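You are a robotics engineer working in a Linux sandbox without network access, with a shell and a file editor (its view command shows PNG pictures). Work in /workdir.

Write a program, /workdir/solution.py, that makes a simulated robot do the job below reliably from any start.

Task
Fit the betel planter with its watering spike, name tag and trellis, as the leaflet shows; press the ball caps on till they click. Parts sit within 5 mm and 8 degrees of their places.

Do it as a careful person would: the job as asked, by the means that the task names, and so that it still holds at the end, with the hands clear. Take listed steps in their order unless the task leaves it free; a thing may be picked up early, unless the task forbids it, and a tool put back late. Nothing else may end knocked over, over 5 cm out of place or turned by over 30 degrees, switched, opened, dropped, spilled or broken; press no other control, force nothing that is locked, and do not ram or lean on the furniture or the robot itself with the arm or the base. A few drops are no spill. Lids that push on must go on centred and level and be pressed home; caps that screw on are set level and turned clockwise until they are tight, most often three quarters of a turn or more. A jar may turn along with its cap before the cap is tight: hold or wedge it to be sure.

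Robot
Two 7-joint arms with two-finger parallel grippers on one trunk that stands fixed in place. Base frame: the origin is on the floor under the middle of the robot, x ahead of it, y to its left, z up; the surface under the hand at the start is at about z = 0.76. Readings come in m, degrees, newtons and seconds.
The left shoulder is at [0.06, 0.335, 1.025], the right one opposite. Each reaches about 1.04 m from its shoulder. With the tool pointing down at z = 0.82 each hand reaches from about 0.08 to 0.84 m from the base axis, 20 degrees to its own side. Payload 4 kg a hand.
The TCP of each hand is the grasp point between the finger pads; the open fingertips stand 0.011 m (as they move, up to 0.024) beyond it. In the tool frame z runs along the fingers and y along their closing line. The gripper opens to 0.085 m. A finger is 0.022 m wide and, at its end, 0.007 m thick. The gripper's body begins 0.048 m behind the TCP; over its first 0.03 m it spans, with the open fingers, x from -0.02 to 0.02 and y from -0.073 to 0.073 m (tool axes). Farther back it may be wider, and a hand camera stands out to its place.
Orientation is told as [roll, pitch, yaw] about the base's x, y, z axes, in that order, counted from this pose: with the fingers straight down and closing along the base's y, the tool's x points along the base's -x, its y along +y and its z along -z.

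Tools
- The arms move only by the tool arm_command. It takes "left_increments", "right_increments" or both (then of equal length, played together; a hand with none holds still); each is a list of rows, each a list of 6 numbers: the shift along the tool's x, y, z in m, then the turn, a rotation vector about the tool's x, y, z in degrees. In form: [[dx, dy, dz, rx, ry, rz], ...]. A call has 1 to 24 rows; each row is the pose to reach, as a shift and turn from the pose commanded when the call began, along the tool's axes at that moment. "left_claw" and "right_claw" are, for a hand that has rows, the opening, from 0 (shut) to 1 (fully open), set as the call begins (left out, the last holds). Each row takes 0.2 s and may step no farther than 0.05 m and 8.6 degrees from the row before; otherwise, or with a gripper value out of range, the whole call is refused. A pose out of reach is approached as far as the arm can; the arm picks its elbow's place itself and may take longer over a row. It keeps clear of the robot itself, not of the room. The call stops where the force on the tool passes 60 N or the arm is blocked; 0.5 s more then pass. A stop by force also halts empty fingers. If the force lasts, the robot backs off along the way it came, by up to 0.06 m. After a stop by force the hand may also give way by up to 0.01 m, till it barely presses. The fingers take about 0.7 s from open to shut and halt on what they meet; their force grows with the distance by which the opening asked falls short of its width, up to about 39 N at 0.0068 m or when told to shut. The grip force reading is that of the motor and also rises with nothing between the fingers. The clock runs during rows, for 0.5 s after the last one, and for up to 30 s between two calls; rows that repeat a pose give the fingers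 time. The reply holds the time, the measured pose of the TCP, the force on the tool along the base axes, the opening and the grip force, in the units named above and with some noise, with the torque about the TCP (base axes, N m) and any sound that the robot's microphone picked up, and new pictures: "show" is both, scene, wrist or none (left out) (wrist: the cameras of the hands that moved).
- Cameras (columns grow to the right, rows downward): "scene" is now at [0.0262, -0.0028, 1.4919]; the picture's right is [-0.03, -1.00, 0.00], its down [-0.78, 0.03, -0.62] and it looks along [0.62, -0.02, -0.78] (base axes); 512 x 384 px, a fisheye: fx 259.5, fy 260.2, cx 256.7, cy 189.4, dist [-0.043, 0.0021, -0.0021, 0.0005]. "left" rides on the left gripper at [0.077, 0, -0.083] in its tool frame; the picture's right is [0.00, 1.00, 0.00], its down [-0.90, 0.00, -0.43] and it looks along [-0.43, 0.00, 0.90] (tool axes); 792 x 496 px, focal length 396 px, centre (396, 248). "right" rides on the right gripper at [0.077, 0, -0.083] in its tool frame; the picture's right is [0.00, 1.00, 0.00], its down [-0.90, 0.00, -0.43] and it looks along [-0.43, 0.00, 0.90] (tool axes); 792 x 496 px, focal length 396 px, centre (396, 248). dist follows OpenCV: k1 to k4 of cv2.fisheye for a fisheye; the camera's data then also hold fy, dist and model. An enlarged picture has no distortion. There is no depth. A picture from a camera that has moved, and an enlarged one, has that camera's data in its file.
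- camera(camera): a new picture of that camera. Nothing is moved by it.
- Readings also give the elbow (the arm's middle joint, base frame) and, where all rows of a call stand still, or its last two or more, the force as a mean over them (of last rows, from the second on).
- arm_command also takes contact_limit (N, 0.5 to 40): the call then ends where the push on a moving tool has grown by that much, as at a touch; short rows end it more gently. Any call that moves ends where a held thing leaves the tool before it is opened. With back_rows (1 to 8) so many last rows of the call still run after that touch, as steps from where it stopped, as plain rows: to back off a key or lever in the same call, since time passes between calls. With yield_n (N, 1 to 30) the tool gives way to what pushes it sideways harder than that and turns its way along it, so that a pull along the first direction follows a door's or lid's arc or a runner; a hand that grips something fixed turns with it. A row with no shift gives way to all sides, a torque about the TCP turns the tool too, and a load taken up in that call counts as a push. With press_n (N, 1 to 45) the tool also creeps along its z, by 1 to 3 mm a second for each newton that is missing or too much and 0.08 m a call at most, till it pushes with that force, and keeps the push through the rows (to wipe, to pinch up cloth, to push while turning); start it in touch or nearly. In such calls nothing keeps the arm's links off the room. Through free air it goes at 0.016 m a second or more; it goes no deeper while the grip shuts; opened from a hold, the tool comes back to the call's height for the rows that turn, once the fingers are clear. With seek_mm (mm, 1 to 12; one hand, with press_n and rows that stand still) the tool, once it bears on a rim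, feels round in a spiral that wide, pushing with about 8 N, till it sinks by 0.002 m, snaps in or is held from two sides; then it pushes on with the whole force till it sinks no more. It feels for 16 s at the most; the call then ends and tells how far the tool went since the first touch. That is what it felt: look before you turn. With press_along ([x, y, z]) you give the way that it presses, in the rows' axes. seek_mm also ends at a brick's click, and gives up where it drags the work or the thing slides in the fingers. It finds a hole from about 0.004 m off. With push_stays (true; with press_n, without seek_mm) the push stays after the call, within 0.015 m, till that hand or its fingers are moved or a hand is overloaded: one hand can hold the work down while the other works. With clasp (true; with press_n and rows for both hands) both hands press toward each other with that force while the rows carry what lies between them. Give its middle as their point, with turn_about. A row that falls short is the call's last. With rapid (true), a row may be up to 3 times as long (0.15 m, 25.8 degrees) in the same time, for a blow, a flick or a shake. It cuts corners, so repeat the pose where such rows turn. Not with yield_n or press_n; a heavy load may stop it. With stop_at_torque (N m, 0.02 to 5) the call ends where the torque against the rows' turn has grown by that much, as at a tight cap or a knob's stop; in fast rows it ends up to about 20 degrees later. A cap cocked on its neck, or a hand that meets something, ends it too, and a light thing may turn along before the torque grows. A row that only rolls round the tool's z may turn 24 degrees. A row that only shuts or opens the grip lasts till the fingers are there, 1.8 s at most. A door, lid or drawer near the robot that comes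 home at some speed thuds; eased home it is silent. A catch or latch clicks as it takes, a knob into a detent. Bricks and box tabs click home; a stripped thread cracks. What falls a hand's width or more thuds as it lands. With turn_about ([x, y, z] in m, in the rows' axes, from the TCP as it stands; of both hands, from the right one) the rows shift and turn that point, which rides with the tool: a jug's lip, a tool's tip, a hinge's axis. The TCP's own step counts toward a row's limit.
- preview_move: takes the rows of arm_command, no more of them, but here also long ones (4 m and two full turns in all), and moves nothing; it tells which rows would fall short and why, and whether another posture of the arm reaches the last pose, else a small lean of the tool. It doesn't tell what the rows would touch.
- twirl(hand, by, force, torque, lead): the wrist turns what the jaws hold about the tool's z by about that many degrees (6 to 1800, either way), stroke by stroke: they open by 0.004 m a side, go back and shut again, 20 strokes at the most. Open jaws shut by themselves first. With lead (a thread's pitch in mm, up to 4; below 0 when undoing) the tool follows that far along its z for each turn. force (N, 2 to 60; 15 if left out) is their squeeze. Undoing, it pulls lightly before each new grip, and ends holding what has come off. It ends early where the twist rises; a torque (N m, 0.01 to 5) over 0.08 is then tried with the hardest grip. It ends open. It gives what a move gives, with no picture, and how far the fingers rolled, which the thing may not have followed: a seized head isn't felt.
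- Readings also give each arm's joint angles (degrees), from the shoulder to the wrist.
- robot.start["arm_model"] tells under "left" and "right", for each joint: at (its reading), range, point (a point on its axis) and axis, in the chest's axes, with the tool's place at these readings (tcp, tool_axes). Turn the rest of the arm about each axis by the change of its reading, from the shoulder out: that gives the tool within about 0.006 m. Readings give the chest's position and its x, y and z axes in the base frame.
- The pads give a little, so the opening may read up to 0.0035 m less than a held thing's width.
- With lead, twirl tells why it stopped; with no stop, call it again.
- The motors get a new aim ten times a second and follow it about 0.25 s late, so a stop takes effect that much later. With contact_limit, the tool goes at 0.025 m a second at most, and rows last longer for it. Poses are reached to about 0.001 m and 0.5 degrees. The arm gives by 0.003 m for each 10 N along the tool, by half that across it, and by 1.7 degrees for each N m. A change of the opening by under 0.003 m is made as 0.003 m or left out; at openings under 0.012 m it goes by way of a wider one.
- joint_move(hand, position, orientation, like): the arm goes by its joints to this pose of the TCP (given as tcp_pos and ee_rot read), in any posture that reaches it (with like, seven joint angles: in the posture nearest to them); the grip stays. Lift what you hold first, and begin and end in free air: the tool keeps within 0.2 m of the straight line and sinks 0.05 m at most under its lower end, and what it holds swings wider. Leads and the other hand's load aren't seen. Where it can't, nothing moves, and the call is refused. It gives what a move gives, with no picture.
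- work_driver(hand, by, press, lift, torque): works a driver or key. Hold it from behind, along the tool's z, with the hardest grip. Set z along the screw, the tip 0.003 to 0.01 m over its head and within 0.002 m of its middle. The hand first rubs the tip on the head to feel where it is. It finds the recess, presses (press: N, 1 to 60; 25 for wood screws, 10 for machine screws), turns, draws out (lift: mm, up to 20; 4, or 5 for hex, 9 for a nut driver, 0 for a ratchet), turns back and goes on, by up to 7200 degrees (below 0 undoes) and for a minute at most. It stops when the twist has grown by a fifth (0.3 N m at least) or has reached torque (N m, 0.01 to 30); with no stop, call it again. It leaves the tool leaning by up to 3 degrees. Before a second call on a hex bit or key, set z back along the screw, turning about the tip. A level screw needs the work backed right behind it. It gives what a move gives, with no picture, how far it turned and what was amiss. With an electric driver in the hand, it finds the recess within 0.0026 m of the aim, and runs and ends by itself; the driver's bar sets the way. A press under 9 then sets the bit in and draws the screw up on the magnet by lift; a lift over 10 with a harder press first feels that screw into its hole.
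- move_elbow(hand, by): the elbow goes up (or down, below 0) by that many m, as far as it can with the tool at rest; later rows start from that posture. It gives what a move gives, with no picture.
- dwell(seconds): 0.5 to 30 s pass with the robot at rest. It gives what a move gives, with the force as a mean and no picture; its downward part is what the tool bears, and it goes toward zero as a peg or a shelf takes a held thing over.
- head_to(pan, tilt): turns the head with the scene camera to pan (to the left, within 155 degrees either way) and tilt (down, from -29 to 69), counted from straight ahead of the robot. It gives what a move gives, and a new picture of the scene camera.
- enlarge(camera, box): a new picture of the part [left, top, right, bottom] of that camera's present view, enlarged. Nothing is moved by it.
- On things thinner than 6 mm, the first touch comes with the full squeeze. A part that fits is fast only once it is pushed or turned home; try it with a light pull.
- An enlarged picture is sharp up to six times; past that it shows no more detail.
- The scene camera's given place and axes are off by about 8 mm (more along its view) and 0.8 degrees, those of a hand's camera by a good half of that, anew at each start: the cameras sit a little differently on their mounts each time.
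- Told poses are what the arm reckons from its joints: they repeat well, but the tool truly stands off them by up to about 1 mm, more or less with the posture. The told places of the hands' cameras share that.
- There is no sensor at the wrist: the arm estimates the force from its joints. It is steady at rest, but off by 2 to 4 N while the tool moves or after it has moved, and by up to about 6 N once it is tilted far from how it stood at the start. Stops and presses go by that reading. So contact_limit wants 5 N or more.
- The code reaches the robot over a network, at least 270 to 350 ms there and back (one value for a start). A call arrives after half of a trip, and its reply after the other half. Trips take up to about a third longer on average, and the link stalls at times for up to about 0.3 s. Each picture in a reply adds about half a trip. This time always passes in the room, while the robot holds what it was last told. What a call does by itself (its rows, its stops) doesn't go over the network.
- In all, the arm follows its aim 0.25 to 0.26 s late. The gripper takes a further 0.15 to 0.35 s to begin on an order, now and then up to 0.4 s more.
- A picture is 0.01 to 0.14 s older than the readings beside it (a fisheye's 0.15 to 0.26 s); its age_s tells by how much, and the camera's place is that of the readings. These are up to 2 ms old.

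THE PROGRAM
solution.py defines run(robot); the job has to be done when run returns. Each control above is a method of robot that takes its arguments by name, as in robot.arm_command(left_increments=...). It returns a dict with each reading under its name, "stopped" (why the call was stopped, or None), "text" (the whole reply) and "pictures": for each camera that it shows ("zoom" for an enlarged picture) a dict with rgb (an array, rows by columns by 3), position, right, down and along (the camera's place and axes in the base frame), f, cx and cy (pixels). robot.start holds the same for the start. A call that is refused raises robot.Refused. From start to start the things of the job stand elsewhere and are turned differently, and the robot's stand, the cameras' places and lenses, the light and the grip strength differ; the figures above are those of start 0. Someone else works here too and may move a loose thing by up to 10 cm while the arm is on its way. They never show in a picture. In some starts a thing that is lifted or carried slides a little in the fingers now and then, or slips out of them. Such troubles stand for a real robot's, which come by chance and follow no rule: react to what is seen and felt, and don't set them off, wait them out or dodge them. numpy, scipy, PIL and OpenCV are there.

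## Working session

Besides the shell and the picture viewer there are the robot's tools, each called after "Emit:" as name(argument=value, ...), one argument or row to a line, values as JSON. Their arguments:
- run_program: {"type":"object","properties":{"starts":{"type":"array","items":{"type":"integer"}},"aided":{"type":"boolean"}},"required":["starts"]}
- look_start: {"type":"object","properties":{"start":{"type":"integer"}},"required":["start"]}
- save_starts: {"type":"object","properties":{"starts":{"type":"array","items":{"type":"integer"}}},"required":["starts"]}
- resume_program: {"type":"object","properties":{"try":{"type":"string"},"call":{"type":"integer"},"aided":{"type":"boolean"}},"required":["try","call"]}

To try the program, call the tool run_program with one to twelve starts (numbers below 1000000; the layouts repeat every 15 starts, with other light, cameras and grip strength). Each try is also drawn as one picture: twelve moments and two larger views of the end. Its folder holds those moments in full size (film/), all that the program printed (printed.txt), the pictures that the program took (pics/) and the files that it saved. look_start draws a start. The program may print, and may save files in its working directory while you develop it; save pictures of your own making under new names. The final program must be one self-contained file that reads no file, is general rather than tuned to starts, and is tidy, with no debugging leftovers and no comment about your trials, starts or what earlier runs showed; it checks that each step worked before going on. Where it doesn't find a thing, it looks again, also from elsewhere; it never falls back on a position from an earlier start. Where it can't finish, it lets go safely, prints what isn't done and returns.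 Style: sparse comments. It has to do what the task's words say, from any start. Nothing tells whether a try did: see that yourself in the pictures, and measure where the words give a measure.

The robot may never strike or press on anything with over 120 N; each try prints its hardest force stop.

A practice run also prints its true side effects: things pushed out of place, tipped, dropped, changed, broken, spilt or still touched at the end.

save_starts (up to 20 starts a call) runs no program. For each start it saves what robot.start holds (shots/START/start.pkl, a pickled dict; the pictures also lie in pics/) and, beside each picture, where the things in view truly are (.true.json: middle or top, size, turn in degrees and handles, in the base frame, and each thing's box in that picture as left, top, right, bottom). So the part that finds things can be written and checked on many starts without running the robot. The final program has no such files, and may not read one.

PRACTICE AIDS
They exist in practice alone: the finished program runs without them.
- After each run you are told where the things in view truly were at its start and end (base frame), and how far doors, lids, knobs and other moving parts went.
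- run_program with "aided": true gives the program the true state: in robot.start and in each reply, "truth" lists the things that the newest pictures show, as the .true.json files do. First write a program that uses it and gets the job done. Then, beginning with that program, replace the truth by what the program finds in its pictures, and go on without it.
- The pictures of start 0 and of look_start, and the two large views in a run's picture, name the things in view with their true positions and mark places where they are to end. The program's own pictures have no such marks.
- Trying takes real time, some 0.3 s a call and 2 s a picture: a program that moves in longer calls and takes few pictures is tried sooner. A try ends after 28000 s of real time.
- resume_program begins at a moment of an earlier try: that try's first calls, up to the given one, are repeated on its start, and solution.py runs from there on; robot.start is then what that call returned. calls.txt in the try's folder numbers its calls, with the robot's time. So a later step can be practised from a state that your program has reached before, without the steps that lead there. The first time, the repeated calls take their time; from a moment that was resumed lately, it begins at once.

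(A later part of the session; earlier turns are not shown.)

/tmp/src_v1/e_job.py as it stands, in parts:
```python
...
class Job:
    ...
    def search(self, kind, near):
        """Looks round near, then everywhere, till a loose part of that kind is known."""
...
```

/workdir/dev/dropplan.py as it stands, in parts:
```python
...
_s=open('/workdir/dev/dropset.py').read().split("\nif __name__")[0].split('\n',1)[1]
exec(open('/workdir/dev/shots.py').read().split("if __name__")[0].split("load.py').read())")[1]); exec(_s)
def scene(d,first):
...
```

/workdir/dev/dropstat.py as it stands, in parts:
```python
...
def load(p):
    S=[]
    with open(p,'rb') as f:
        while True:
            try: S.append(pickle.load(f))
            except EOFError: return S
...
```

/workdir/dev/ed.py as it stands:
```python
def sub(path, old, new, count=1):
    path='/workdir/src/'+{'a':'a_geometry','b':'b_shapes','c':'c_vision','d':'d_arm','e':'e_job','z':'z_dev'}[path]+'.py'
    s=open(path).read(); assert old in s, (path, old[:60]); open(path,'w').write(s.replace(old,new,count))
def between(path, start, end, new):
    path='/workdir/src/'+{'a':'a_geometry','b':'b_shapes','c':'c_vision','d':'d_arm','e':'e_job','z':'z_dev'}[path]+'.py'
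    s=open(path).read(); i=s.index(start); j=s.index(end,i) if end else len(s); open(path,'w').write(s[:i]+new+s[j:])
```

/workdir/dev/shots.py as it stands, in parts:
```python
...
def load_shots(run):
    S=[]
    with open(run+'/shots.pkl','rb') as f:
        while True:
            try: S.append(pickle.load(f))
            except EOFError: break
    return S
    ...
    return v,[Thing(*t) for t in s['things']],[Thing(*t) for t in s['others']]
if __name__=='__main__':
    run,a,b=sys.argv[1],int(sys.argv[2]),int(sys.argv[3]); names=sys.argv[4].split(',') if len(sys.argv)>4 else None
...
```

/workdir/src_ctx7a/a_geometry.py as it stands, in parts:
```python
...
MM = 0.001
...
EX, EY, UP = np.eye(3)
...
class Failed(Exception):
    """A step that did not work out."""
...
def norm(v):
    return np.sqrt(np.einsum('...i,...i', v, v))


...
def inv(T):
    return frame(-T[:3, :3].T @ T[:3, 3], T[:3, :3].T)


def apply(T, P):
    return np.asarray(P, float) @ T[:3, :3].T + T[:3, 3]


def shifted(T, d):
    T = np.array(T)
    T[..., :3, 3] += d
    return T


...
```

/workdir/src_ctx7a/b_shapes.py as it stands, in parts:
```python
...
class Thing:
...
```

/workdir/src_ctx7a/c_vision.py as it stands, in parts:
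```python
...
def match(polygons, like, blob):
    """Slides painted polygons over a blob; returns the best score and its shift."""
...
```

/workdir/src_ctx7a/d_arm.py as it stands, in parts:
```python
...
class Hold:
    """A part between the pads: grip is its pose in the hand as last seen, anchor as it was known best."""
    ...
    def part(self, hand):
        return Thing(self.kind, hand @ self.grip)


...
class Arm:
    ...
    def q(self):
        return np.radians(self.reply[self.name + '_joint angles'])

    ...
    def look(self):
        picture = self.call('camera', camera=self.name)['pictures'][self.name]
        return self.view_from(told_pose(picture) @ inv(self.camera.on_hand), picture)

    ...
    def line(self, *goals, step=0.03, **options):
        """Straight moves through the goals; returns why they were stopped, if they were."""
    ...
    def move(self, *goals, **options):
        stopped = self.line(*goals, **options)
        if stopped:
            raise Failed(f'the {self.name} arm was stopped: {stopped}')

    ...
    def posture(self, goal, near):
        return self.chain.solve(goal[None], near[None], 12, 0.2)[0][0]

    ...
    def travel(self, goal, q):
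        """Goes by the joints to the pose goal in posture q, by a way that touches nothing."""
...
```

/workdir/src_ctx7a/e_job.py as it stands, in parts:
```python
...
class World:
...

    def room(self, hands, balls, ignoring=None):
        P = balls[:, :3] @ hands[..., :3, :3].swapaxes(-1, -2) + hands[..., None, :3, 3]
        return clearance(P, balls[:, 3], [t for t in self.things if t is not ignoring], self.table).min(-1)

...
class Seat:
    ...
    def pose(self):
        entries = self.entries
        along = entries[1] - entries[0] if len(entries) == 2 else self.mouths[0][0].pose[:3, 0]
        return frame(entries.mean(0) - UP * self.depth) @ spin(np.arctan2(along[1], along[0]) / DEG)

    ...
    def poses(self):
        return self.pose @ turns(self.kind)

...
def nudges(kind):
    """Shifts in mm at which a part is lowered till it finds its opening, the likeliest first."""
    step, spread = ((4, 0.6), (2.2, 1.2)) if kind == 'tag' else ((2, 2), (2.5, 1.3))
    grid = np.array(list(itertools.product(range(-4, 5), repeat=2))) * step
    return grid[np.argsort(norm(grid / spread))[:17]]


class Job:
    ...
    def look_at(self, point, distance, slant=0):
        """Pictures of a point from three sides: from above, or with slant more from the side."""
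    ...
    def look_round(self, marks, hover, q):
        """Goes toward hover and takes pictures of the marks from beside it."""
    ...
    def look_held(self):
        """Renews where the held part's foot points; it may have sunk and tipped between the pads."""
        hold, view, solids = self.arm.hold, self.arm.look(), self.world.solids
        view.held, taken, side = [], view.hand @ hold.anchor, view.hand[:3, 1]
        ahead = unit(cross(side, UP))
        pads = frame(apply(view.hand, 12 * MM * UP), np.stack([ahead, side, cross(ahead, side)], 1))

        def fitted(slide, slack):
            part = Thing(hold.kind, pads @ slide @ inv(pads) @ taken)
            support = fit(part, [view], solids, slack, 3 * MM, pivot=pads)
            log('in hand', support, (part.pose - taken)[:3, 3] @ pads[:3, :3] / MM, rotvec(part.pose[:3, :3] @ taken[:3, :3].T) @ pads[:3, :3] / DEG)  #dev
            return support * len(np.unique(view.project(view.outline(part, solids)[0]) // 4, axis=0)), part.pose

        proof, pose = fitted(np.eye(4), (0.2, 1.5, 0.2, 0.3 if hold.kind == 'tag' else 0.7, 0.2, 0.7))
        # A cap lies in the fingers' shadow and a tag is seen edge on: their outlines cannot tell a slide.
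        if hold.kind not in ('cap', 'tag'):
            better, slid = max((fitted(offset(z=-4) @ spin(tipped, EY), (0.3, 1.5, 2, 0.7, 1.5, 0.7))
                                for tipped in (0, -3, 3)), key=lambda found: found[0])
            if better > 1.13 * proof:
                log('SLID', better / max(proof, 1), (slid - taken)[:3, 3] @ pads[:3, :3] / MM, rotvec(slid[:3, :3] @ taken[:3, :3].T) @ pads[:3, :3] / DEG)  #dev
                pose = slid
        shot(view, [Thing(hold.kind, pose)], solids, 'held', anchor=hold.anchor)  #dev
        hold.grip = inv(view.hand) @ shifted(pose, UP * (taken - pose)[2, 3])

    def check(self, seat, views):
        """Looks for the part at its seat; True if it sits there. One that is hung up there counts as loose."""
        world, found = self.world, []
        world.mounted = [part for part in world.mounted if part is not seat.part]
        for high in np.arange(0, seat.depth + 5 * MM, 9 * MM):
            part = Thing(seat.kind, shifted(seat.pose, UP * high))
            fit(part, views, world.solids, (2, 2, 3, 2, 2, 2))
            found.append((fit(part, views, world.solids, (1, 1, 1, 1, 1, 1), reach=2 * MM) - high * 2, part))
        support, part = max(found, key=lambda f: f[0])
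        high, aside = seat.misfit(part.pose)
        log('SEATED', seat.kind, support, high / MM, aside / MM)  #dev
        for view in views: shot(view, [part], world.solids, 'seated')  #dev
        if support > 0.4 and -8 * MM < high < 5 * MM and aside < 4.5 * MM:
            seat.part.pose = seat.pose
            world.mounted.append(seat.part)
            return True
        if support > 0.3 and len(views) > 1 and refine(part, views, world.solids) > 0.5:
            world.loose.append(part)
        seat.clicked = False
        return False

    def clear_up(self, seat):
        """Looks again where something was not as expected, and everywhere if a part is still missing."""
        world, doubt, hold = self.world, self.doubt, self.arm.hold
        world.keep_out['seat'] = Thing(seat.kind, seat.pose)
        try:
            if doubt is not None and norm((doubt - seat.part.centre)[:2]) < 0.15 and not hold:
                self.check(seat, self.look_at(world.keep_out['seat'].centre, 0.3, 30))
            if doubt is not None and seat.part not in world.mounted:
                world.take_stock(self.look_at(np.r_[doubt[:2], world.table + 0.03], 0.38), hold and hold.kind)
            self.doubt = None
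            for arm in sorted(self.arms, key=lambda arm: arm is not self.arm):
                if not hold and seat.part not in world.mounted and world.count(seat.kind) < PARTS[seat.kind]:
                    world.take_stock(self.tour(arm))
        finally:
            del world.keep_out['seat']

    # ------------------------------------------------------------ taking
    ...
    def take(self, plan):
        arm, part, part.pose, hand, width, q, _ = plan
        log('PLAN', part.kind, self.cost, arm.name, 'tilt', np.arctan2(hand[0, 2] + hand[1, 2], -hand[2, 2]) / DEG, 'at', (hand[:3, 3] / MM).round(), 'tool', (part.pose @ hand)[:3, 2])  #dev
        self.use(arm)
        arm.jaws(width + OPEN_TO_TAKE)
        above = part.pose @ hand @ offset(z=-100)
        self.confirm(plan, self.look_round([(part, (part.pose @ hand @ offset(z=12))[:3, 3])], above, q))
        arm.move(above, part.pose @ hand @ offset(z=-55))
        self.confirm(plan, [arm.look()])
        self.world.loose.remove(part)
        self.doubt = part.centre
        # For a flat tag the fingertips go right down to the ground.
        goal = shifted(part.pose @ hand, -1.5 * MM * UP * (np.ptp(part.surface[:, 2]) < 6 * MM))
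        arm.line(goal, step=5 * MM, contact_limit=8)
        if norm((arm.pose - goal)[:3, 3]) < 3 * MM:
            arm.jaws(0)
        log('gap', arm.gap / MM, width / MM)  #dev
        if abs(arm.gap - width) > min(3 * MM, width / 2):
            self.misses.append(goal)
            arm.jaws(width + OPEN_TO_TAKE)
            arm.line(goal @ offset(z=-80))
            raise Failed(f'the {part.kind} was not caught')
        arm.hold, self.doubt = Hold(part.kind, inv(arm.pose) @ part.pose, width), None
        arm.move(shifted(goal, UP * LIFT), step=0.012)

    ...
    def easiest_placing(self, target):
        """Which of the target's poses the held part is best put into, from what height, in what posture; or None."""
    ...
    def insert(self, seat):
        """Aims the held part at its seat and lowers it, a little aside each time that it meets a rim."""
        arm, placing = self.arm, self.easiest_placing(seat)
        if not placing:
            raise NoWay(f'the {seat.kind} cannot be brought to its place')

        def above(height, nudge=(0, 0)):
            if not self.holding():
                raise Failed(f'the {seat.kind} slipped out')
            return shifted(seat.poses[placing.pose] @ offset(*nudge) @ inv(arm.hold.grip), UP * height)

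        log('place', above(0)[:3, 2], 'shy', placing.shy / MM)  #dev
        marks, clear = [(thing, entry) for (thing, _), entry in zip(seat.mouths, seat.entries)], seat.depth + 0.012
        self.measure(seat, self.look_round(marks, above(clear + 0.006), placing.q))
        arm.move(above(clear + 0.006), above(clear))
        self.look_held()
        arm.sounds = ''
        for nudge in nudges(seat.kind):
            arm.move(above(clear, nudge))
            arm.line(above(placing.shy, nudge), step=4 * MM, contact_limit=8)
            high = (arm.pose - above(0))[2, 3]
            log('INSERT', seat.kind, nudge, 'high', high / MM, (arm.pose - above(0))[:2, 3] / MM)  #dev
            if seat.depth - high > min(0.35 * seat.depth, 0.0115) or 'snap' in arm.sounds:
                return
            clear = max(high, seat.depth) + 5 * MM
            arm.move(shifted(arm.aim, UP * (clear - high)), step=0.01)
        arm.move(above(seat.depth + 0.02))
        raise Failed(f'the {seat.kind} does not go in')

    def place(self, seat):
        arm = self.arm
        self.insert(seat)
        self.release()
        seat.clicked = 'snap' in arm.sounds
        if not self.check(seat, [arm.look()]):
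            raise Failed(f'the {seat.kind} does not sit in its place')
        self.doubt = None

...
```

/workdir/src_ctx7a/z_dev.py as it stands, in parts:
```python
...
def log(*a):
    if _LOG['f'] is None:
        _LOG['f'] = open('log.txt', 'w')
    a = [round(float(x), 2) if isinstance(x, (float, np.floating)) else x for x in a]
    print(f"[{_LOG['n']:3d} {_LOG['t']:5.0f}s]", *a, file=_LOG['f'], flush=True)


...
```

View /tmp/s.png

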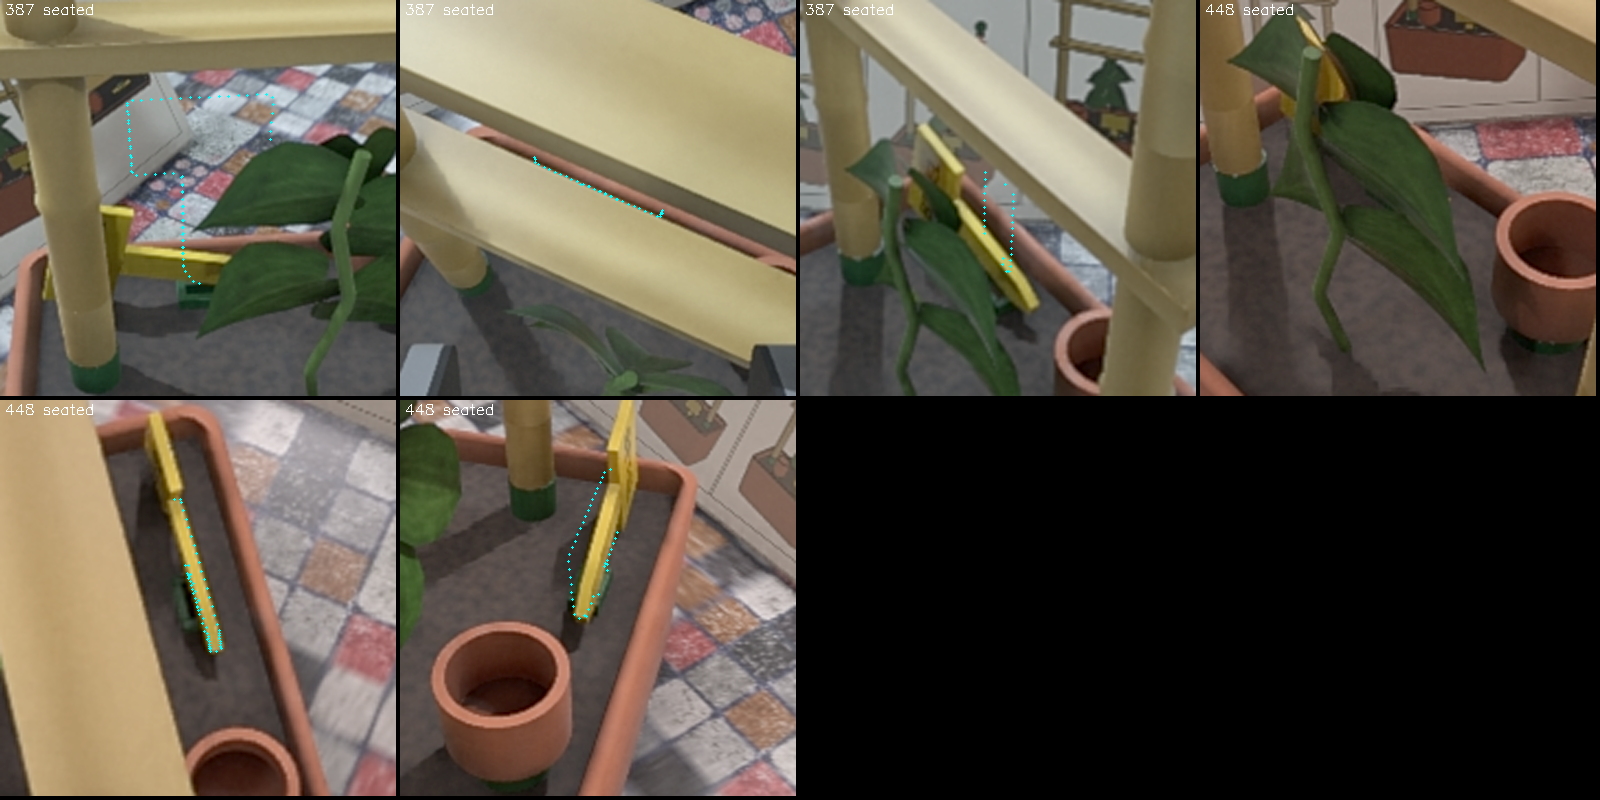

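```bash
cd /workdir; grep -E "^\[ (5[5-9]|6[0-9]|7[0-9])" runs/028_start100/log.txt | cut -c1-150; python dev/shots.py runs/028_start100 58 111 take,target,held,seated 0.06; python - <<'E'
import pickle
f=open('runs/028_start100/calls.pkl','rb')
while True:
    try: n,name,kw,r=pickle.load(f)
    except EOFError: break
    if 77<=n<=109 and kw.get('contact_limit'): print(n,r['right_tcp_pos'],r['right_ee_rot'],r['right_force'],r['right_finger_gap'],(r['stopped'] or '')[:50])
E
```

```text
[ 55   145s] in hand 0.61 [-0.22  0.13 -0.03] [ 0.66 -0.   -0.02]
[ 55   145s] in hand 0.61 [-0.24  0.13 -0.  ] [ 0.67 -0.04 -0.01]
[ 55   145s] in hand 0.61 [-0.2   0.19  0.12] [ 0.73 -0.19 -0.01]
[ 55   145s] in hand 0.61 [-0.28  0.1  -0.13] [ 0.63  0.13 -0.  ]
[ 57   150s] INSERT spike [0 0] high -0.5 [-0.23  0.12]
[ 60   153s] SEATED spike 0.87 -0.12 0.42
[ 60   153s] PLAN tag 4.61 right tilt 20.0 at [16.  0. 93.] tool [ 0.02  0.34 -0.94]
[ 61   166s] sights [-35.   2.  -0.] [35. -2.  0.]
[ 61   166s] travel right 25 1 2 [-58.  -7. -21.  21.  -7.  -7.  -3.] [-38.  49. -41.  62.  10.  79.  94.]
[ 66   173s] before taking 0.85 [-0.69  0.67  1.66] 0.0
[ 68   175s] before taking 0.85 [-0.48  0.68  2.09] 0.0
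[ 70   180s] gap 3.9 4.0
[ 71   182s] place [ 0.27  0.22 -0.94] shy 26.0
[ 71   182s] sights [-22.  27.  80.] [ -9. -52.   0.]
[ 71   182s] travel right 25 1 2 [ 53.  -4.  12. -20.   9.  -2. -89.] [ 21.  50. -25.  39.  18.  74.   3.]
[ 76   191s] measure planter 0.84 [0.93 0.15 0.79] [0.03 0.2  0.14]
[ 78   193s] in hand 0.59 [-0.04 -1.81 -0.02] [-0.5   0.01  0.02]
80 [0.7143, 0.01, 0.9348] [0.8, 19.9, -140.2] [-2.1, 0.2, -0.7] 0.0039 stopped in row 7 (right hand): the force on the to
83 [0.7137, 0.0093, 0.9341] [0.5, 20.2, -140.8] [-2.3, -1.0, 0.2] 0.0039 stopped in row 5 (right hand): the force on the to
86 [0.7136, 0.0102, 0.9338] [1.0, 20.1, -140.2] [-1.8, 0.3, 1.3] 0.0039 stopped in row 5 (right hand): the force on the to
89 [0.7149, 0.0089, 0.9331] [0.6, 20.2, -140.4] [-2.0, 0.0, -0.7] 0.0039 stopped in row 5 (right hand): the force on the to
92 [0.7133, 0.0111, 0.9323] [0.1, 19.8, -140.6] [-2.3, -1.0, -1.0] 0.0039 stopped in row 5 (right hand): the force on the to
95 [0.7128, 0.0109, 0.9318] [0.8, 19.8, -140.3] [-1.7, -0.7, 0.0] 0.0039 stopped in row 5 (right hand): the force on the to
98 [0.7136, 0.0079, 0.9243] [0.6, 19.8, -140.4] [-2.0, -1.3, 5.1] 0.0039 
101 [0.7099, 0.0074, 0.9243] [0.6, 19.8, -140.4] [-1.6, -0.4, 6.1] 0.0039 
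104 [0.7161, 0.0126, 0.9298] [0.6, 20.0, -140.4] [-1.7, -0.9, -0.1] 0.0039 stopped in row 5 (right hand): the force on the to
107 [0.7108, 0.0067, 0.923] [0.6, 19.9, -140.4] [-1.7, -0.4, 4.7] 0.0039 
```

View /tmp/s.png

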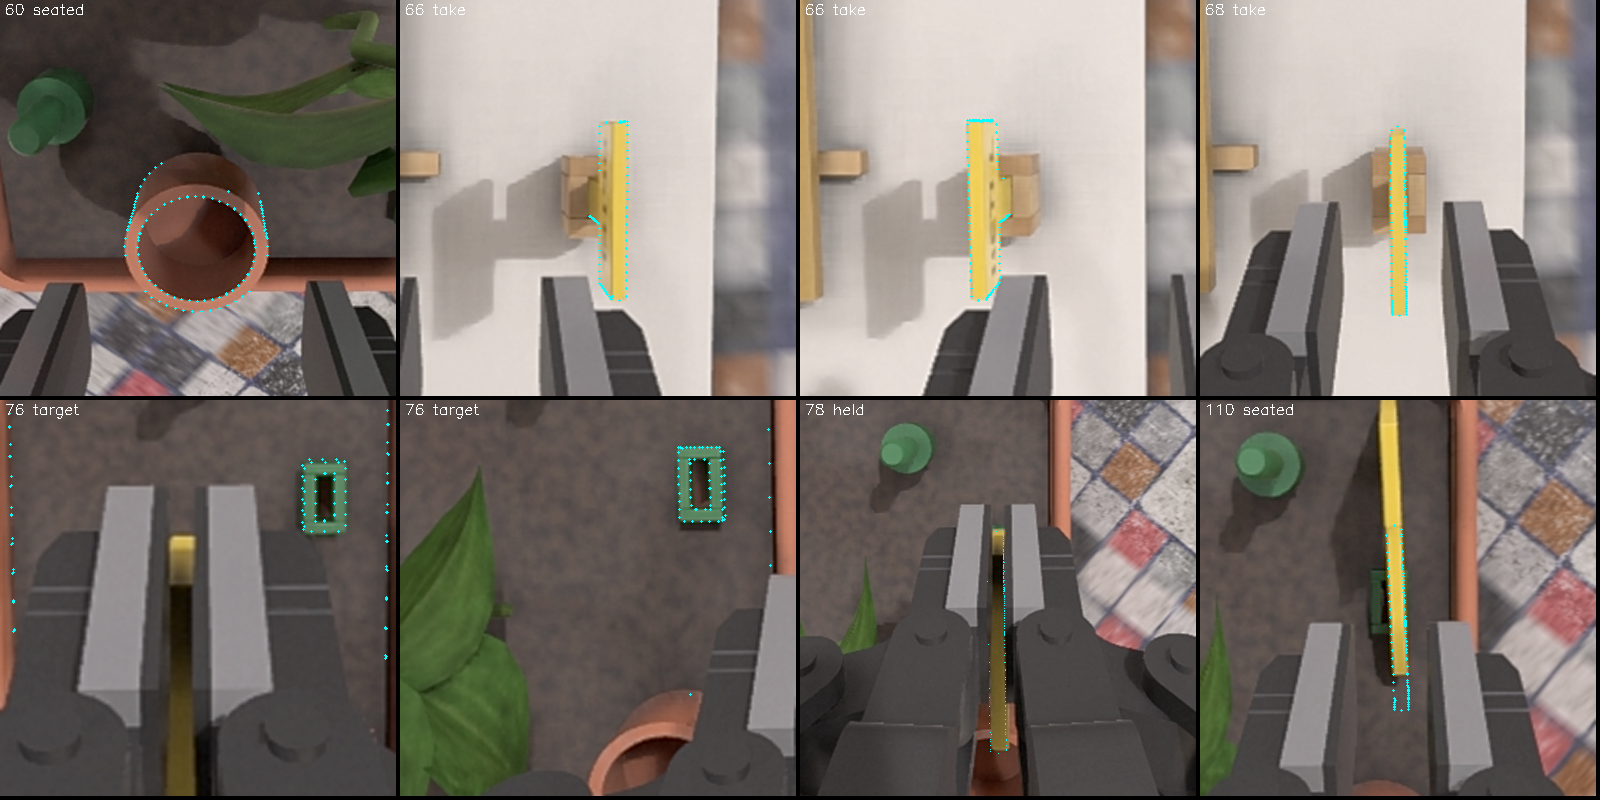

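```bash
cd /workdir && cat > dev/tags.py <<'E'
exec(open('/workdir/dev/shots.py').read().split("if __name__")[0])
import re,os
for run in sorted(sum((glob.glob(f'/workdir/runs/{p}_*') for p in sys.argv[1:]),[])):
    if not os.path.exists(run+'/shots.pkl'): continue
    L=open(run+'/log.txt').read().splitlines()
    for s in load_shots(run):
        if s['name']=='held' and s['things'][0][0]=='tag':
            g=inv(s['hand'])@s['things'][0][1]; a=s['anchor']
            if abs(g[1,1])<.9: kind='EDGE'
            else: kind='face'
            pad=apply(inv(a),[0,0,0.015])/MM
            ins=[]
            for l in L:
                m=re.match(r'\[\s*(\d+).*INSERT tag \[(.*?)\] high ([-\d.]+) \[(.*?)\]',l)
                if m and int(m[1])>s['call'] and (int(m[1])-(ins[-1][0] if ins else s['call']))<5: ins.append((int(m[1]),np.array(m[2].split(),float),float(m[3]),np.array(m[4].split(),float)))
            side=s['hand'][:3,1]*[1,1,0]
            seat=[l for l in L if 'SEATED tag' in l and int(l[1:4])>s['call']][:1]
            print(os.path.basename(run).replace('start',''),s['pic'][0][0],kind,'padx %.0f'%pad[0],'| y top/foot anchor %.1f %.1f seen %.1f %.1f |'%tuple(apply(T,[0,0,z])[1]/MM for T in (a,g) for z in (.07,0)),
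                  ' '.join('%.1f@%.0f'%(i[3]@side[:2],i[2]) for i in ins[:9]),'|',seat[0].split('tag')[1] if seat else '')
E
python dev/tags.py 022 023 024 027 028 | cut -c1-190
```

```text
022_1 l face padx -1 | y top/foot anchor -0.3 -0.3 seen -0.6 -0.6 | 0.4@40 0.3@41 -1.0@41 1.2@40 -0.6@41 -2.5@41 2.2@40 0.2@40 0.1@11 |  0.89 -0.7 0.92
022_10 r face padx 21 | y top/foot anchor -0.6 -0.7 seen -0.8 -0.9 | 0.2@26 |  0.86 0.67 1.8
022_11 l face padx 1 | y top/foot anchor -0.3 -0.3 seen -1.0 -1.5 | 0.4@-1 |  0.88 -0.06 1.0
022_12 r face padx 22 | y top/foot anchor -0.4 -0.2 seen -1.5 -2.2 | -0.7@39 1.3@38 -1.0@38 1.4@37 -1.4@27 |  0.84 1.63 0.72
022_13 r EDGE padx -0 | y top/foot anchor 0.4 0.5 seen -0.4 -0.2 | -0.0@-2 |  0.83 0.8 0.6
022_14 r face padx -8 | y top/foot anchor 0.6 2.2 seen 1.6 3.4 | 0.4@35 0.0@35 0.2@35 0.7@35 -1.2@35 -1.6@35 2.0@35 -0.5@35 0.3@35 |  0.59 0.59 3.04
022_2 r EDGE padx -0 | y top/foot anchor 0.0 0.0 seen 0.1 0.7 | -0.3@39 0.7@-1 |  0.71 -3.18 0.81
022_7 r face padx -17 | y top/foot anchor 0.4 0.5 seen 0.2 0.4 | -0.5@40 1.4@-1 |  0.9 -0.04 0.64
023_14 r face padx 1 | y top/foot anchor -0.2 -0.2 seen 0.8 0.8 | 0.1@42 0.5@41 -0.4@41 1.2@1 |  0.81 2.52 0.25
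023_15 r face padx -17 | y top/foot anchor 0.2 0.4 seen -0.6 -0.8 | 0.6@40 -0.1@-1 |  0.86 1.81 1.52
023_16 l face padx -1 | y top/foot anchor -0.0 -0.0 seen 0.0 0.2 | 0.2@-0 |  0.83 2.67 1.13
023_18 r EDGE padx -0 | y top/foot anchor 0.4 0.2 seen -0.7 -0.9 | 0.2@-0 |  0.87 0.27 1.13
023_19 r face padx 9 | y top/foot anchor -0.2 -0.0 seen -0.8 -0.4 | -0.2@-0 |  0.73 0.76 0.72
023_20 r face padx -24 | y top/foot anchor 0.0 0.1 seen 0.4 0.2 | 0.2@26 |  0.81 2.05 1.14
023_21 r EDGE padx 0 | y top/foot anchor -0.4 -0.3 seen 0.0 0.1 | -0.4@0 |  0.79 1.64 1.42
023_22 r face padx -17 | y top/foot anchor 0.2 -0.0 seen 0.2 -0.5 | 0.3@0 |  0.81 1.6 1.42
023_23 r face padx -18 | y top/foot anchor 0.2 0.3 seen 0.2 0.3 | 0.5@0 |  0.84 1.58 0.33
023_24 r face padx 15 | y top/foot anchor -0.0 -0.0 seen 0.6 0.7 | -0.5@26 |  0.7 0.72 1.55
023_27 r face padx 18 | y top/foot anchor -0.0 -0.1 seen 0.9 0.9 | -0.1@25 |  0.76 1.59 1.01
023_29 r face padx 2 | y top/foot anchor 0.1 -0.1 seen -0.5 -0.8 | 0.2@4 |  0.83 2.03 0.18
024_22 r face padx -17 | y top/foot anchor -0.1 -0.1 seen 0.0 -0.5 | -0.4@40 1.2@-1 |  0.83 1.86 0.8
024_27 r face padx 22 | y top/foot anchor -0.1 0.1 seen 0.9 1.0 | 0.0@25 |  0.77 10.35 2.0
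024_30 r face padx -18 | y top/foot anchor 0.3 0.2 seen 0.4 0.1 | -0.2@-0 |  0.87 1.34 1.81
024_31 l face padx -1 | y top/foot anchor 0.0 0.0 seen 0.5 0.6 | 0.5@1 |  0.8 3.27 1.29
024_32 r EDGE padx -0 | y top/foot anchor 0.3 0.3 seen -0.2 -0.2 | 1.1@4 |  0.86 0.83 1.5
024_33 r EDGE padx -0 | y top/foot anchor 0.4 0.4 seen 0.6 0.6 | -0.3@43 0.7@44 -0.2@2 |  0.87 0.61 1.37
024_35 r face padx -25 | y top/foot anchor -0.0 0.2 seen 0.0 0.7 | 0.6@26 |  0.84 1.57 0.69
024_37 r face padx -18 | y top/foot anchor 0.1 0.1 seen -1.3 -1.1 | 0.1@40 0.0@40 -0.4@-2 |  0.77 3.04 0.22
024_39 r face padx 15 | y top/foot anchor -0.0 -0.0 seen -0.6 -0.4 | 0.4@40 0.6@41 -1.4@27 |  0.78 0.62 0.94
024_40 r face padx 22 | y top/foot anchor 0.0 0.0 seen -0.3 0.1 | 0.1@26 |  0.82 2.02 0.08
024_41 l face padx 2 | y top/foot anchor -0.1 -0.3 seen 0.3 0.0 | -0.2@-0 |  0.84 2.83 0.7
024_43 r EDGE padx -0 | y top/foot anchor 0.2 0.2 seen -0.5 -0.5 | 0.0@2 |  0.79 1.5 2.04
027_75 r EDGE padx 0 | y top/foot anchor -0.0 0.1 seen 0.0 0.4 | -0.0@33 0.1@33 -0.4@39 0.7@33 -0.3@39 0.1@39 0.4@33 -4.3@39 4.3@39 |  0.07 32.07 1.12
027_75 r EDGE padx 0 | y top/foot anchor -0.5 -0.6 seen -0.2 -0.7 | -0.2@0 |  0.81 2.21 0.82
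027_75 r face padx -17 | y top/foot anchor -0.1 -0.3 seen -0.4 -1.4 | -0.2@0 |  0.81 2.21 0.82
027_76 l EDGE padx 0 | y top/foot anchor -0.2 -0.2 seen -0.2 -0.3 | -0.1@-0 |  0.84 3.16 1.26
027_76 l face padx -1 | y top/foot anchor -0.2 -0.3 seen -0.1 0.0 | 0.2@4 |  0.84 3.16 1.26
027_79 l EDGE padx -0 | y top/foot anchor 0.3 0.3 seen -0.5 -0.3 | 0.2@13 |  0.8 2.11 0.52
027_79 r face padx -9 | y top/foot anchor -0.3 -0.3 seen -1.4 -1.9 | -0.5@42 1.1@42 -0.2@42 0.6@42 -1.3@1 |  0.8 2.11 0.52
027_80 r face padx 19 | y top/foot anchor -0.2 -0.1 seen -1.4 -1.2 | -0.1@31 -0.3@31 -0.3@31 1.3@31 -0.8@1 |  0.81 2.31 1.03
027_80 r face padx -20 | y top/foot anchor -0.5 -0.5 seen -1.2 -1.4 | -0.2@26 |  0.81 2.31 1.03
027_83 r EDGE padx -0 | y top/foot anchor 0.2 0.3 seen -0.4 -0.3 | -0.1@12 |  0.82 2.48 1.59
027_83 r face padx -17 | y top/foot anchor 0.3 0.2 seen -0.2 -0.1 | -0.1@-1 |  0.82 2.48 1.59
028_100 r face padx 21 | y top/foot anchor 0.2 0.0 seen -1.0 -1.8 | 0.1@41 0.3@40 -0.5@40 1.4@39 -1.3@38 -1.5@38 1.3@30 -0.7@30 -0.7@36 |  0.63 0.64 2.61
028_101 l face padx 1 | y top/foot anchor -0.4 -0.4 seen -0.8 -1.0 | -0.1@1 |  0.86 2.36 2.08
028_102 r face padx 22 | y top/foot anchor -0.2 -0.3 seen 0.7 0.6 | 0.1@25 |  0.88 1.58 0.33
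028_103 r EDGE padx -0 | y top/foot anchor 0.0 0.3 seen 0.5 0.9 | 0.3@-0 |  0.8 2.03 1.51
028_104 r face padx 2 | y top/foot anchor -0.3 -0.3 seen -0.5 -0.5 | -0.1@0 |  0.83 2.46 1.46
028_105 r face padx -18 | y top/foot anchor 0.1 0.1 seen -0.3 -0.3 | -0.1@2 |  0.85 1.45 1.19
028_106 l face padx -1 | y top/foot anchor 0.0 -0.1 seen -0.0 -0.2 | 0.2@5 |  0.84 1.83 0.88
028_107 r EDGE padx -1 | y top/foot anchor 0.5 0.6 seen 0.5 0.5 | -0.1@41 0.3@-0 |  0.86 0.21 0.85
028_108 r EDGE padx 0 | y top/foot anchor -0.3 -0.3 seen 1.2 1.2 | 0.0@46 0.3@46 -0.2@46 -0.1@44 -0.1@45 0.0@45 0.3@5 |  0.87 0.63 1.3
028_109 r face padx 9 | y top/foot anchor -0.2 -0.2 seen -0.4 -0.3 | 0.4@-0 |  0.84 1.37 2.05
028_110 r face padx -24 | y top/foot anchor 0.1 0.1 seen -0.2 0.1 | 0.1@26 |  0.83 0.22 1.22
028_111 r EDGE padx -0 | y top/foot anchor 0.3 0.3 seen 0.4 0.5 | 0.0@1 |  0.76 1.01 1.89
```

```bash
cd /workdir && python dev/tags.py 020 021 022 023 024 025 027 028 > /tmp/tags.txt; python - <<'E'
import re,numpy as np,itertools
from scipy.stats import norm
D=[]
for l in open('/tmp/tags.txt'):
    if 'face' not in l or '022_14' in l: continue
    top,foot=map(float,re.search(r'seen ([-\d.]+) ([-\d.]+)',l).groups())
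    t=[(float(a),float(b)) for a,b in re.findall(r'([-\d.]+)@([-\d]+)',l)][:5]
    if t: D.append((top,foot,[(a,b<28) for a,b in t]))
print(len(D))
y=np.arange(-5,5,.05); R=[]
for a,b,sig,tol in itertools.product(np.arange(-.5,1.3,.1),np.arange(-.5,1.3,.25),(.3,.45,.6,.8,1.0),(.5,.7,.9,1.1)):
    ll=0
    for top,foot,T in D:
        p=norm.pdf(y,a*top+b*(foot-top),sig)
        for off,ok in T:
            s=.02+.96*norm.cdf((tol-abs(y-(foot-off)))/.25); p=p*(s if ok else 1-s)
        ll+=np.log(p.sum()*.05)
    R.append((ll,a,b,sig,tol))
R.sort(reverse=True)
for r in R[:6]: print(np.round(r,2))
for A,B in((0,0),(1,1),(.5,.5)): print(A,B,np.round(max(r for r in R if abs(r[1]-A)<.01 and abs(r[2]-B)<.01),2))
E
```

```text
40
[-34.17  -0.1    0.5    0.6    1.1 ]
[-34.29  -0.1    0.25   0.6    1.1 ]
[-34.34  -0.     0.5    0.6    1.1 ]
[-34.34  -0.2    0.5    0.6    1.1 ]
[-34.35  -0.     0.25   0.6    1.1 ]
[-34.36  -0.     0.5    0.8    1.1 ]
0 0 [-34.86  -0.     0.     0.8    1.1 ]
1 1 [-43.98   1.     1.     1.     0.9 ]
0.5 0.5 [-37.08   0.5    0.5    0.8    0.9 ]
```

```bash
cd /workdir && python - <<'E'
exec(open('dev/ed.py').read())
sub('e',"step, spread = ((4, 0.6), (2.2, 1.2)) if kind == 'tag'","step, spread = ((4, 1), (2, 1.3)) if kind == 'tag'")
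sub('e',"(0.2, 1.5, 0.2, 0.3 if hold.kind == 'tag' else 0.7, 0.2, 0.7))","(0.2, 1.5, 0.2, 0.7, 0.2, 0.7))")
sub('e',"""        # A cap lies in the fingers' shadow and a tag is seen edge on: their outlines cannot tell a slide.
        if hold.kind not in ('cap', 'tag'):
""","""        # A cap lies in the fingers' shadow: its outline cannot tell a slide.
        if hold.kind != 'cap':
""")
sub('e',"""        arm.hold, self.doubt = Hold(part.kind, inv(arm.pose) @ part.pose, width), None
""","""        # The jaws centre the part along their closing line.
        grip = shifted(inv(hand), (inv(arm.pose) @ part.pose - inv(hand))[:3, 3] * (1, 0, 1))
        arm.hold, self.doubt = Hold(part.kind, grip, width), None
""")
between('e',"        self.look_held()\n        arm.sounds = ''","            clear = max(high","""        # The tag shows only its edge in the hand, and a hard touch would turn it between the pads.
        if seat.kind == 'tag':
            step, touch = 1.5 * MM, 6
        else:
            step, touch = 4 * MM, 8
            self.look_held()
        arm.sounds = ''
        for nudge in nudges(seat.kind):
            arm.move(above(clear, nudge))
            arm.line(above(placing.shy, nudge), step=step, contact_limit=touch)
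            high = (arm.pose - above(0))[2, 3]
            log('INSERT', seat.kind, nudge, 'high', high / MM, (arm.pose - above(0))[:2, 3] / MM, arm.reply[arm.name + '_force'])  #dev
            if high < max(0.65 * seat.depth, placing.shy + 2 * MM) or 'snap' in arm.sounds:
                return
""")
between('e',"        seat.clicked = 'snap' in arm.sounds\n        if not self.check","        self.doubt = None","""        seat.clicked, views = 'snap' in arm.sounds, [arm.look()]
        # Seen edge on, a fallen tag looks much like one that stands.
        if seat.kind == 'tag':
            with self.world.keeping_out(Thing('tag', seat.pose)) as tag:
                views += self.look_round([(tag, apply(tag.pose, 60 * MM * UP))], arm.aim, arm.q)
        if not self.check(seat, views):
            raise Failed(f'the {seat.kind} does not sit in its place')
""")
sub('e',"    def room(self, hands, balls, ignoring=None):",'''    @contextlib.contextmanager
    def keeping_out(self, thing):
        """Has the arms avoid a thing that may or may not be there."""
        self.keep_out[thing] = thing
        try:
            yield thing
        finally:
            del self.keep_out[thing]

    def room(self, hands, balls, ignoring=None):''')
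between('e',"        world.keep_out['seat'] = Thing(seat.kind, seat.pose)","            if doubt is not None and seat.part not in world.mounted:","""        with world.keeping_out(Thing(seat.kind, seat.pose)) as seated:
            if doubt is not None and norm((doubt - seated.centre)[:2]) < 0.15 and not hold:
                self.check(seat, self.look_at(seated.centre, 0.3, 30))
""")
sub('e',"""        finally:
            del world.keep_out['seat']
""","")
sub('e',"""        world, found = self.world, []
        world.mounted = [part for part in world.mounted if part is not seat.part]
""","""        world, found, place = self.world, [], Thing(seat.kind, seat.pose).centre
        world.mounted = [part for part in world.mounted if part is not seat.part]
        world.loose = [part for part in world.loose if part.kind != seat.kind or norm(part.centre - place) > 0.05]
""")
E
cat > dev/z_miss.py <<'E'


# practice only: stop after the tag; on odd layouts let the tag go beside its slot first
_nudges, _mount, _missed = nudges, Job.mount, []
_insert = Job.insert


def _insert_beside(self, seat):
    if seat.kind != 'tag' or _missed or not _MISS:
        return _insert(self, seat)
    _missed.append(1)
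    arm, placing = self.arm, self.easiest_placing(seat)
    rng = np.random.default_rng(int(abs(arm.q[0]) * 1e6))
    off = seat.pose[:3, :3] @ np.array([rng.uniform(-6, 6), -rng.uniform(3, 9), 0]) * MM
    goal = shifted(seat.poses[placing.pose] @ inv(arm.hold.grip), off + UP * (seat.depth + 0.018))
    arm.travel(goal, arm.posture(goal, placing.q))
    arm.line(shifted(goal, -0.025 * UP), step=2 * MM, contact_limit=6)
    log('PRACTICE MISS', off / MM)


def _mount_till_tag(self, seat):
    _mount(self, seat)
    if seat.kind == 'tag':
        self.look_at(seat.part.centre, 0.3, 30)
        raise Failed('practice ends')


Job.insert, Job.mount = _insert_beside, _mount_till_tag
E
(cat dev/z_miss.py; echo "_MISS = False") > src/zz_miss.py && python dev/build.py && rm src/zz_miss.py; sed -n '/def clear_up/,/# ---/p' src/e_job.py
```

```text
1735 lines
    def clear_up(self, seat):
        """Looks again where something was not as expected, and everywhere if a part is still missing."""
        world, doubt, hold = self.world, self.doubt, self.arm.hold
        with world.keeping_out(Thing(seat.kind, seat.pose)) as seated:
            if doubt is not None and norm((doubt - seated.centre)[:2]) < 0.15 and not hold:
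                self.check(seat, self.look_at(seated.centre, 0.3, 30))
            if doubt is not None and seat.part not in world.mounted:
                world.take_stock(self.look_at(np.r_[doubt[:2], world.table + 0.03], 0.38), hold and hold.kind)
            self.doubt = None
            for arm in sorted(self.arms, key=lambda arm: arm is not self.arm):
                if not hold and seat.part not in world.mounted and world.count(seat.kind) < PARTS[seat.kind]:
                    world.take_stock(self.tour(arm))

    # ------------------------------------------------------------ taking
```

Emit:
run_program(
  starts=[100,102,108,110,99,116],
  aided=true,
)

```text
start 100: the program ran to its end; ended at 256 s after 103 calls; force stops 0; side effects: none; picture: runs/029_start100/film.png
truly, at the start (base frame, m): betel planter middle [0.653, 0.004, 0.854], turned 39.0 degrees; long cane middle [0.618, 0.43, 0.839], turned -89.0 degrees; rung middle [0.521, -0.349, 0.782], turned -93.0 degrees; short cane middle [0.528, 0.429, 0.812], turned -89.0 degrees; long cane middle [0.619, 0.345, 0.839], turned -89.0 degrees; rung middle [0.581, -0.351, 0.782], turned -93.0 degrees; short cane middle [0.529, 0.344, 0.812], turned -89.0 degrees; watering spike middle [0.689, -0.415, 0.802], turned -93.0 degrees; name tag middle [0.653, -0.415, 0.807], turned -93.0 degrees; ball cap middle [0.484, 0.446, 0.78], turned -97.0 degrees; ball cap middle [0.567, 0.215, 0.78], turned 108.0 degrees; rung board middle [0.591, -0.352, 0.782], turned -93.0 degrees; cane board middle [0.559, 0.344, 0.775], turned -89.0 degrees
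truly, at the end (base frame, m): betel planter middle [0.653, 0.004, 0.854], turned 39.0 degrees; long cane middle [0.618, 0.43, 0.839], turned -89.0 degrees; rung middle [0.521, -0.349, 0.782], turned -93.0 degrees; short cane middle [0.528, 0.429, 0.812], turned -89.0 degrees; long cane middle [0.619, 0.345, 0.839], turned -89.0 degrees; rung middle [0.58, -0.351, 0.782], turned -93.0 degrees; short cane middle [0.529, 0.344, 0.812], turned -89.0 degrees; watering spike middle [0.644, -0.043, 0.839], turned -113.0 degrees; ball cap middle [0.484, 0.446, 0.78], turned -97.0 degrees; ball cap middle [0.567, 0.215, 0.78], turned 108.0 degrees
Not finished: practice ends. Not fitted: long cane, long cane, rung, short cane, short cane, rung, cap, cap.

start 102: the program ran to its end; ended at 269 s after 110 calls; force stops 0; side effects: none; picture: runs/029_start102/film.png
truly, at the start (base frame, m): betel planter middle [0.659, 0.08, 0.854], turned 18.0 degrees; long cane middle [0.628, 0.455, 0.839], turned -94.0 degrees; rung middle [0.485, -0.215, 0.782], turned -91.0 degrees; short cane middle [0.538, 0.461, 0.812], turned -94.0 degrees; long cane middle [0.622, 0.37, 0.839], turned -94.0 degrees; rung middle [0.545, -0.216, 0.782], turned -91.0 degrees; short cane middle [0.533, 0.376, 0.812], turned -94.0 degrees; watering spike middle [0.697, -0.295, 0.774], turned -69.0 degrees; name tag middle [0.619, -0.277, 0.807], turned -91.0 degrees; ball cap middle [0.577, 0.35, 0.78], turned -13.0 degrees; ball cap middle [0.658, 0.3, 0.78], turned -9.0 degrees; cane board middle [0.562, 0.374, 0.775], turned -94.0 degrees; rung board middle [0.555, -0.216, 0.782], turned -91.0 degrees
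truly, at the end (base frame, m): betel planter middle [0.659, 0.08, 0.854], turned 18.0 degrees; long cane middle [0.628, 0.455, 0.839], turned -94.0 degrees; rung middle [0.485, -0.215, 0.782], turned -91.0 degrees; short cane middle [0.538, 0.461, 0.812], turned -94.0 degrees; long cane middle [0.622, 0.37, 0.839], turned -94.0 degrees; rung middle [0.545, -0.216, 0.782], turned -91.0 degrees; short cane middle [0.533, 0.376, 0.812], turned -94.0 degrees; watering spike middle [0.633, 0.041, 0.839], turned 3.0 degrees; ball cap middle [0.577, 0.35, 0.78], turned -13.0 degrees; ball cap middle [0.658, 0.3, 0.78], turned -9.0 degrees
Not finished: practice ends. Not fitted: long cane, long cane, rung, short cane, short cane, rung, cap, cap.

start 108: the program ran to its end; ended at 279 s after 123 calls; force stops 0; side effects: none; picture: runs/029_start108/film.png
truly, at the start (base frame, m): betel planter middle [0.764, 0.032, 0.854], turned -17.0 degrees; long cane middle [0.721, 0.428, 0.839], turned -82.0 degrees; rung middle [0.62, -0.247, 0.782], turned -90.0 degrees; short cane middle [0.632, 0.416, 0.812], turned -82.0 degrees; long cane middle [0.733, 0.344, 0.839], turned -82.0 degrees; rung middle [0.68, -0.247, 0.782], turned -90.0 degrees; short cane middle [0.644, 0.332, 0.812], turned -82.0 degrees; watering spike middle [0.551, -0.198, 0.794], turned -85.0 degrees; name tag middle [0.755, -0.307, 0.807], turned -90.0 degrees; ball cap middle [0.713, 0.241, 0.78], turned -160.0 degrees; ball cap middle [0.608, 0.251, 0.78], turned -48.0 degrees; cane board middle [0.673, 0.336, 0.775], turned -82.0 degrees; rung board middle [0.69, -0.247, 0.782], turned -90.0 degrees
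truly, at the end (base frame, m): betel planter middle [0.764, 0.032, 0.854], turned -17.0 degrees; long cane middle [0.721, 0.428, 0.839], turned -82.0 degrees; rung middle [0.62, -0.246, 0.782], turned -90.0 degrees; short cane middle [0.632, 0.416, 0.812], turned -82.0 degrees; long cane middle [0.733, 0.344, 0.839], turned -82.0 degrees; rung middle [0.68, -0.246, 0.782], turned -90.0 degrees; short cane middle [0.644, 0.332, 0.812], turned -82.0 degrees; watering spike middle [0.721, 0.014, 0.839], turned -114.0 degrees; ball cap middle [0.713, 0.241, 0.78], turned -160.0 degrees; ball cap middle [0.608, 0.251, 0.78], turned -48.0 degrees
Not finished: practice ends. Not fitted: long cane, long cane, rung, short cane, short cane, rung, cap, cap.

start 110: the program ran to its end; ended at 261 s after 105 calls; force stops 0; side effects: none; picture: runs/029_start110/film.png
truly, at the start (base frame, m): betel planter middle [0.707, 0.107, 0.854], turned 34.0 degrees; long cane middle [0.662, 0.517, 0.839], turned -89.0 degrees; rung middle [0.548, -0.192, 0.782], turned -87.0 degrees; short cane middle [0.572, 0.515, 0.812], turned -89.0 degrees; long cane middle [0.664, 0.432, 0.839], turned -89.0 degrees; rung middle [0.608, -0.189, 0.782], turned -87.0 degrees; short cane middle [0.574, 0.43, 0.812], turned -89.0 degrees; watering spike middle [0.687, -0.092, 0.802], turned -156.0 degrees; name tag middle [0.686, -0.246, 0.807], turned -87.0 degrees; ball cap middle [0.609, 0.341, 0.78], turned -161.0 degrees; ball cap middle [0.621, 0.291, 0.78], turned -103.0 degrees; cane board middle [0.604, 0.431, 0.775], turned -89.0 degrees
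truly, at the end (base frame, m): betel planter middle [0.707, 0.107, 0.854], turned 34.0 degrees; long cane middle [0.662, 0.517, 0.839], turned -89.0 degrees; rung middle [0.548, -0.192, 0.782], turned -87.0 degrees; short cane middle [0.572, 0.515, 0.812], turned -89.0 degrees; long cane middle [0.664, 0.432, 0.839], turned -89.0 degrees; rung middle [0.608, -0.189, 0.782], turned -87.0 degrees; short cane middle [0.574, 0.43, 0.812], turned -89.0 degrees; watering spike middle [0.694, 0.062, 0.839], turned -152.0 degrees; ball cap middle [0.609, 0.341, 0.78], turned -161.0 degrees; ball cap middle [0.621, 0.291, 0.78], turned -103.0 degrees
Not finished: practice ends. Not fitted: long cane, long cane, rung, short cane, short cane, rung, cap, cap.

start 99: the program ran to its end; ended at 241 s after 101 calls; force stops 0; side effects: none; picture: runs/029_start99/film.png
truly, at the start (base frame, m): betel planter middle [0.706, 0.054, 0.854], turned 0.0 degrees; long cane middle [0.676, 0.382, 0.839], turned -89.0 degrees; rung middle [0.56, -0.26, 0.782], turned -78.0 degrees; short cane middle [0.586, 0.381, 0.812], turned -89.0 degrees; long cane middle [0.677, 0.297, 0.839], turned -89.0 degrees; rung middle [0.618, -0.247, 0.782], turned -78.0 degrees; short cane middle [0.587, 0.296, 0.812], turned -89.0 degrees; watering spike middle [0.689, -0.371, 0.802], turned 7.0 degrees; name tag middle [0.704, -0.29, 0.807], turned -78.0 degrees; ball cap middle [0.755, 0.492, 0.771], turned 120.0 degrees; ball cap middle [0.72, 0.347, 0.78], turned -59.0 degrees; cane board middle [0.617, 0.297, 0.775], turned -89.0 degrees; rung board middle [0.628, -0.245, 0.782], turned -78.0 degrees
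truly, at the end (base frame, m): betel planter middle [0.706, 0.054, 0.854], turned 0.0 degrees; long cane middle [0.676, 0.382, 0.839], turned -89.0 degrees; rung middle [0.56, -0.26, 0.782], turned -78.0 degrees; short cane middle [0.586, 0.381, 0.812], turned -89.0 degrees; long cane middle [0.677, 0.297, 0.839], turned -89.0 degrees; rung middle [0.618, -0.247, 0.782], turned -78.0 degrees; short cane middle [0.587, 0.296, 0.812], turned -89.0 degrees; watering spike middle [0.67, 0.024, 0.839], turned 18.0 degrees; ball cap middle [0.72, 0.347, 0.78], turned -59.0 degrees
Not finished: practice ends. Not fitted: long cane, long cane, rung, short cane, short cane, rung, cap, cap.

start 116: the program ran to its end; ended at 261 s after 111 calls; force stops 0; side effects: none; picture: runs/029_start116/film.png
truly, at the start (base frame, m): betel planter middle [0.672, 0.143, 0.854], turned 127.0 degrees; long cane middle [0.631, 0.533, 0.839], turned -89.0 degrees; rung middle [0.516, -0.147, 0.782], turned -89.0 degrees; short cane middle [0.541, 0.532, 0.812], turned -89.0 degrees; long cane middle [0.632, 0.448, 0.839], turned -89.0 degrees; rung middle [0.576, -0.146, 0.782], turned -89.0 degrees; short cane middle [0.542, 0.447, 0.812], turned -89.0 degrees; watering spike middle [0.682, -0.031, 0.802], turned 58.0 degrees; name tag middle [0.652, -0.204, 0.807], turned -89.0 degrees; ball cap middle [0.491, 0.38, 0.78], turned 168.0 degrees; ball cap middle [0.6, 0.392, 0.78], turned -103.0 degrees; cane board middle [0.572, 0.447, 0.775], turned -89.0 degrees
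truly, at the end (base frame, m): betel planter middle [0.672, 0.143, 0.854], turned 127.0 degrees; long cane middle [0.631, 0.533, 0.839], turned -89.0 degrees; rung middle [0.516, -0.147, 0.782], turned -89.0 degrees; short cane middle [0.541, 0.532, 0.812], turned -89.0 degrees; long cane middle [0.632, 0.448, 0.839], turned -89.0 degrees; rung middle [0.576, -0.146, 0.782], turned -89.0 degrees; short cane middle [0.542, 0.447, 0.812], turned -89.0 degrees; watering spike middle [0.718, 0.132, 0.839], turned 113.0 degrees; name tag middle [0.679, 0.19, 0.839], turned -52.0 degrees; ball cap middle [0.491, 0.38, 0.78], turned 168.0 degrees; ball cap middle [0.6, 0.392, 0.78], turned -103.0 degrees
Not finished: practice ends. Not fitted: long cane, long cane, rung, short cane, short cane, rung, cap, cap.
```

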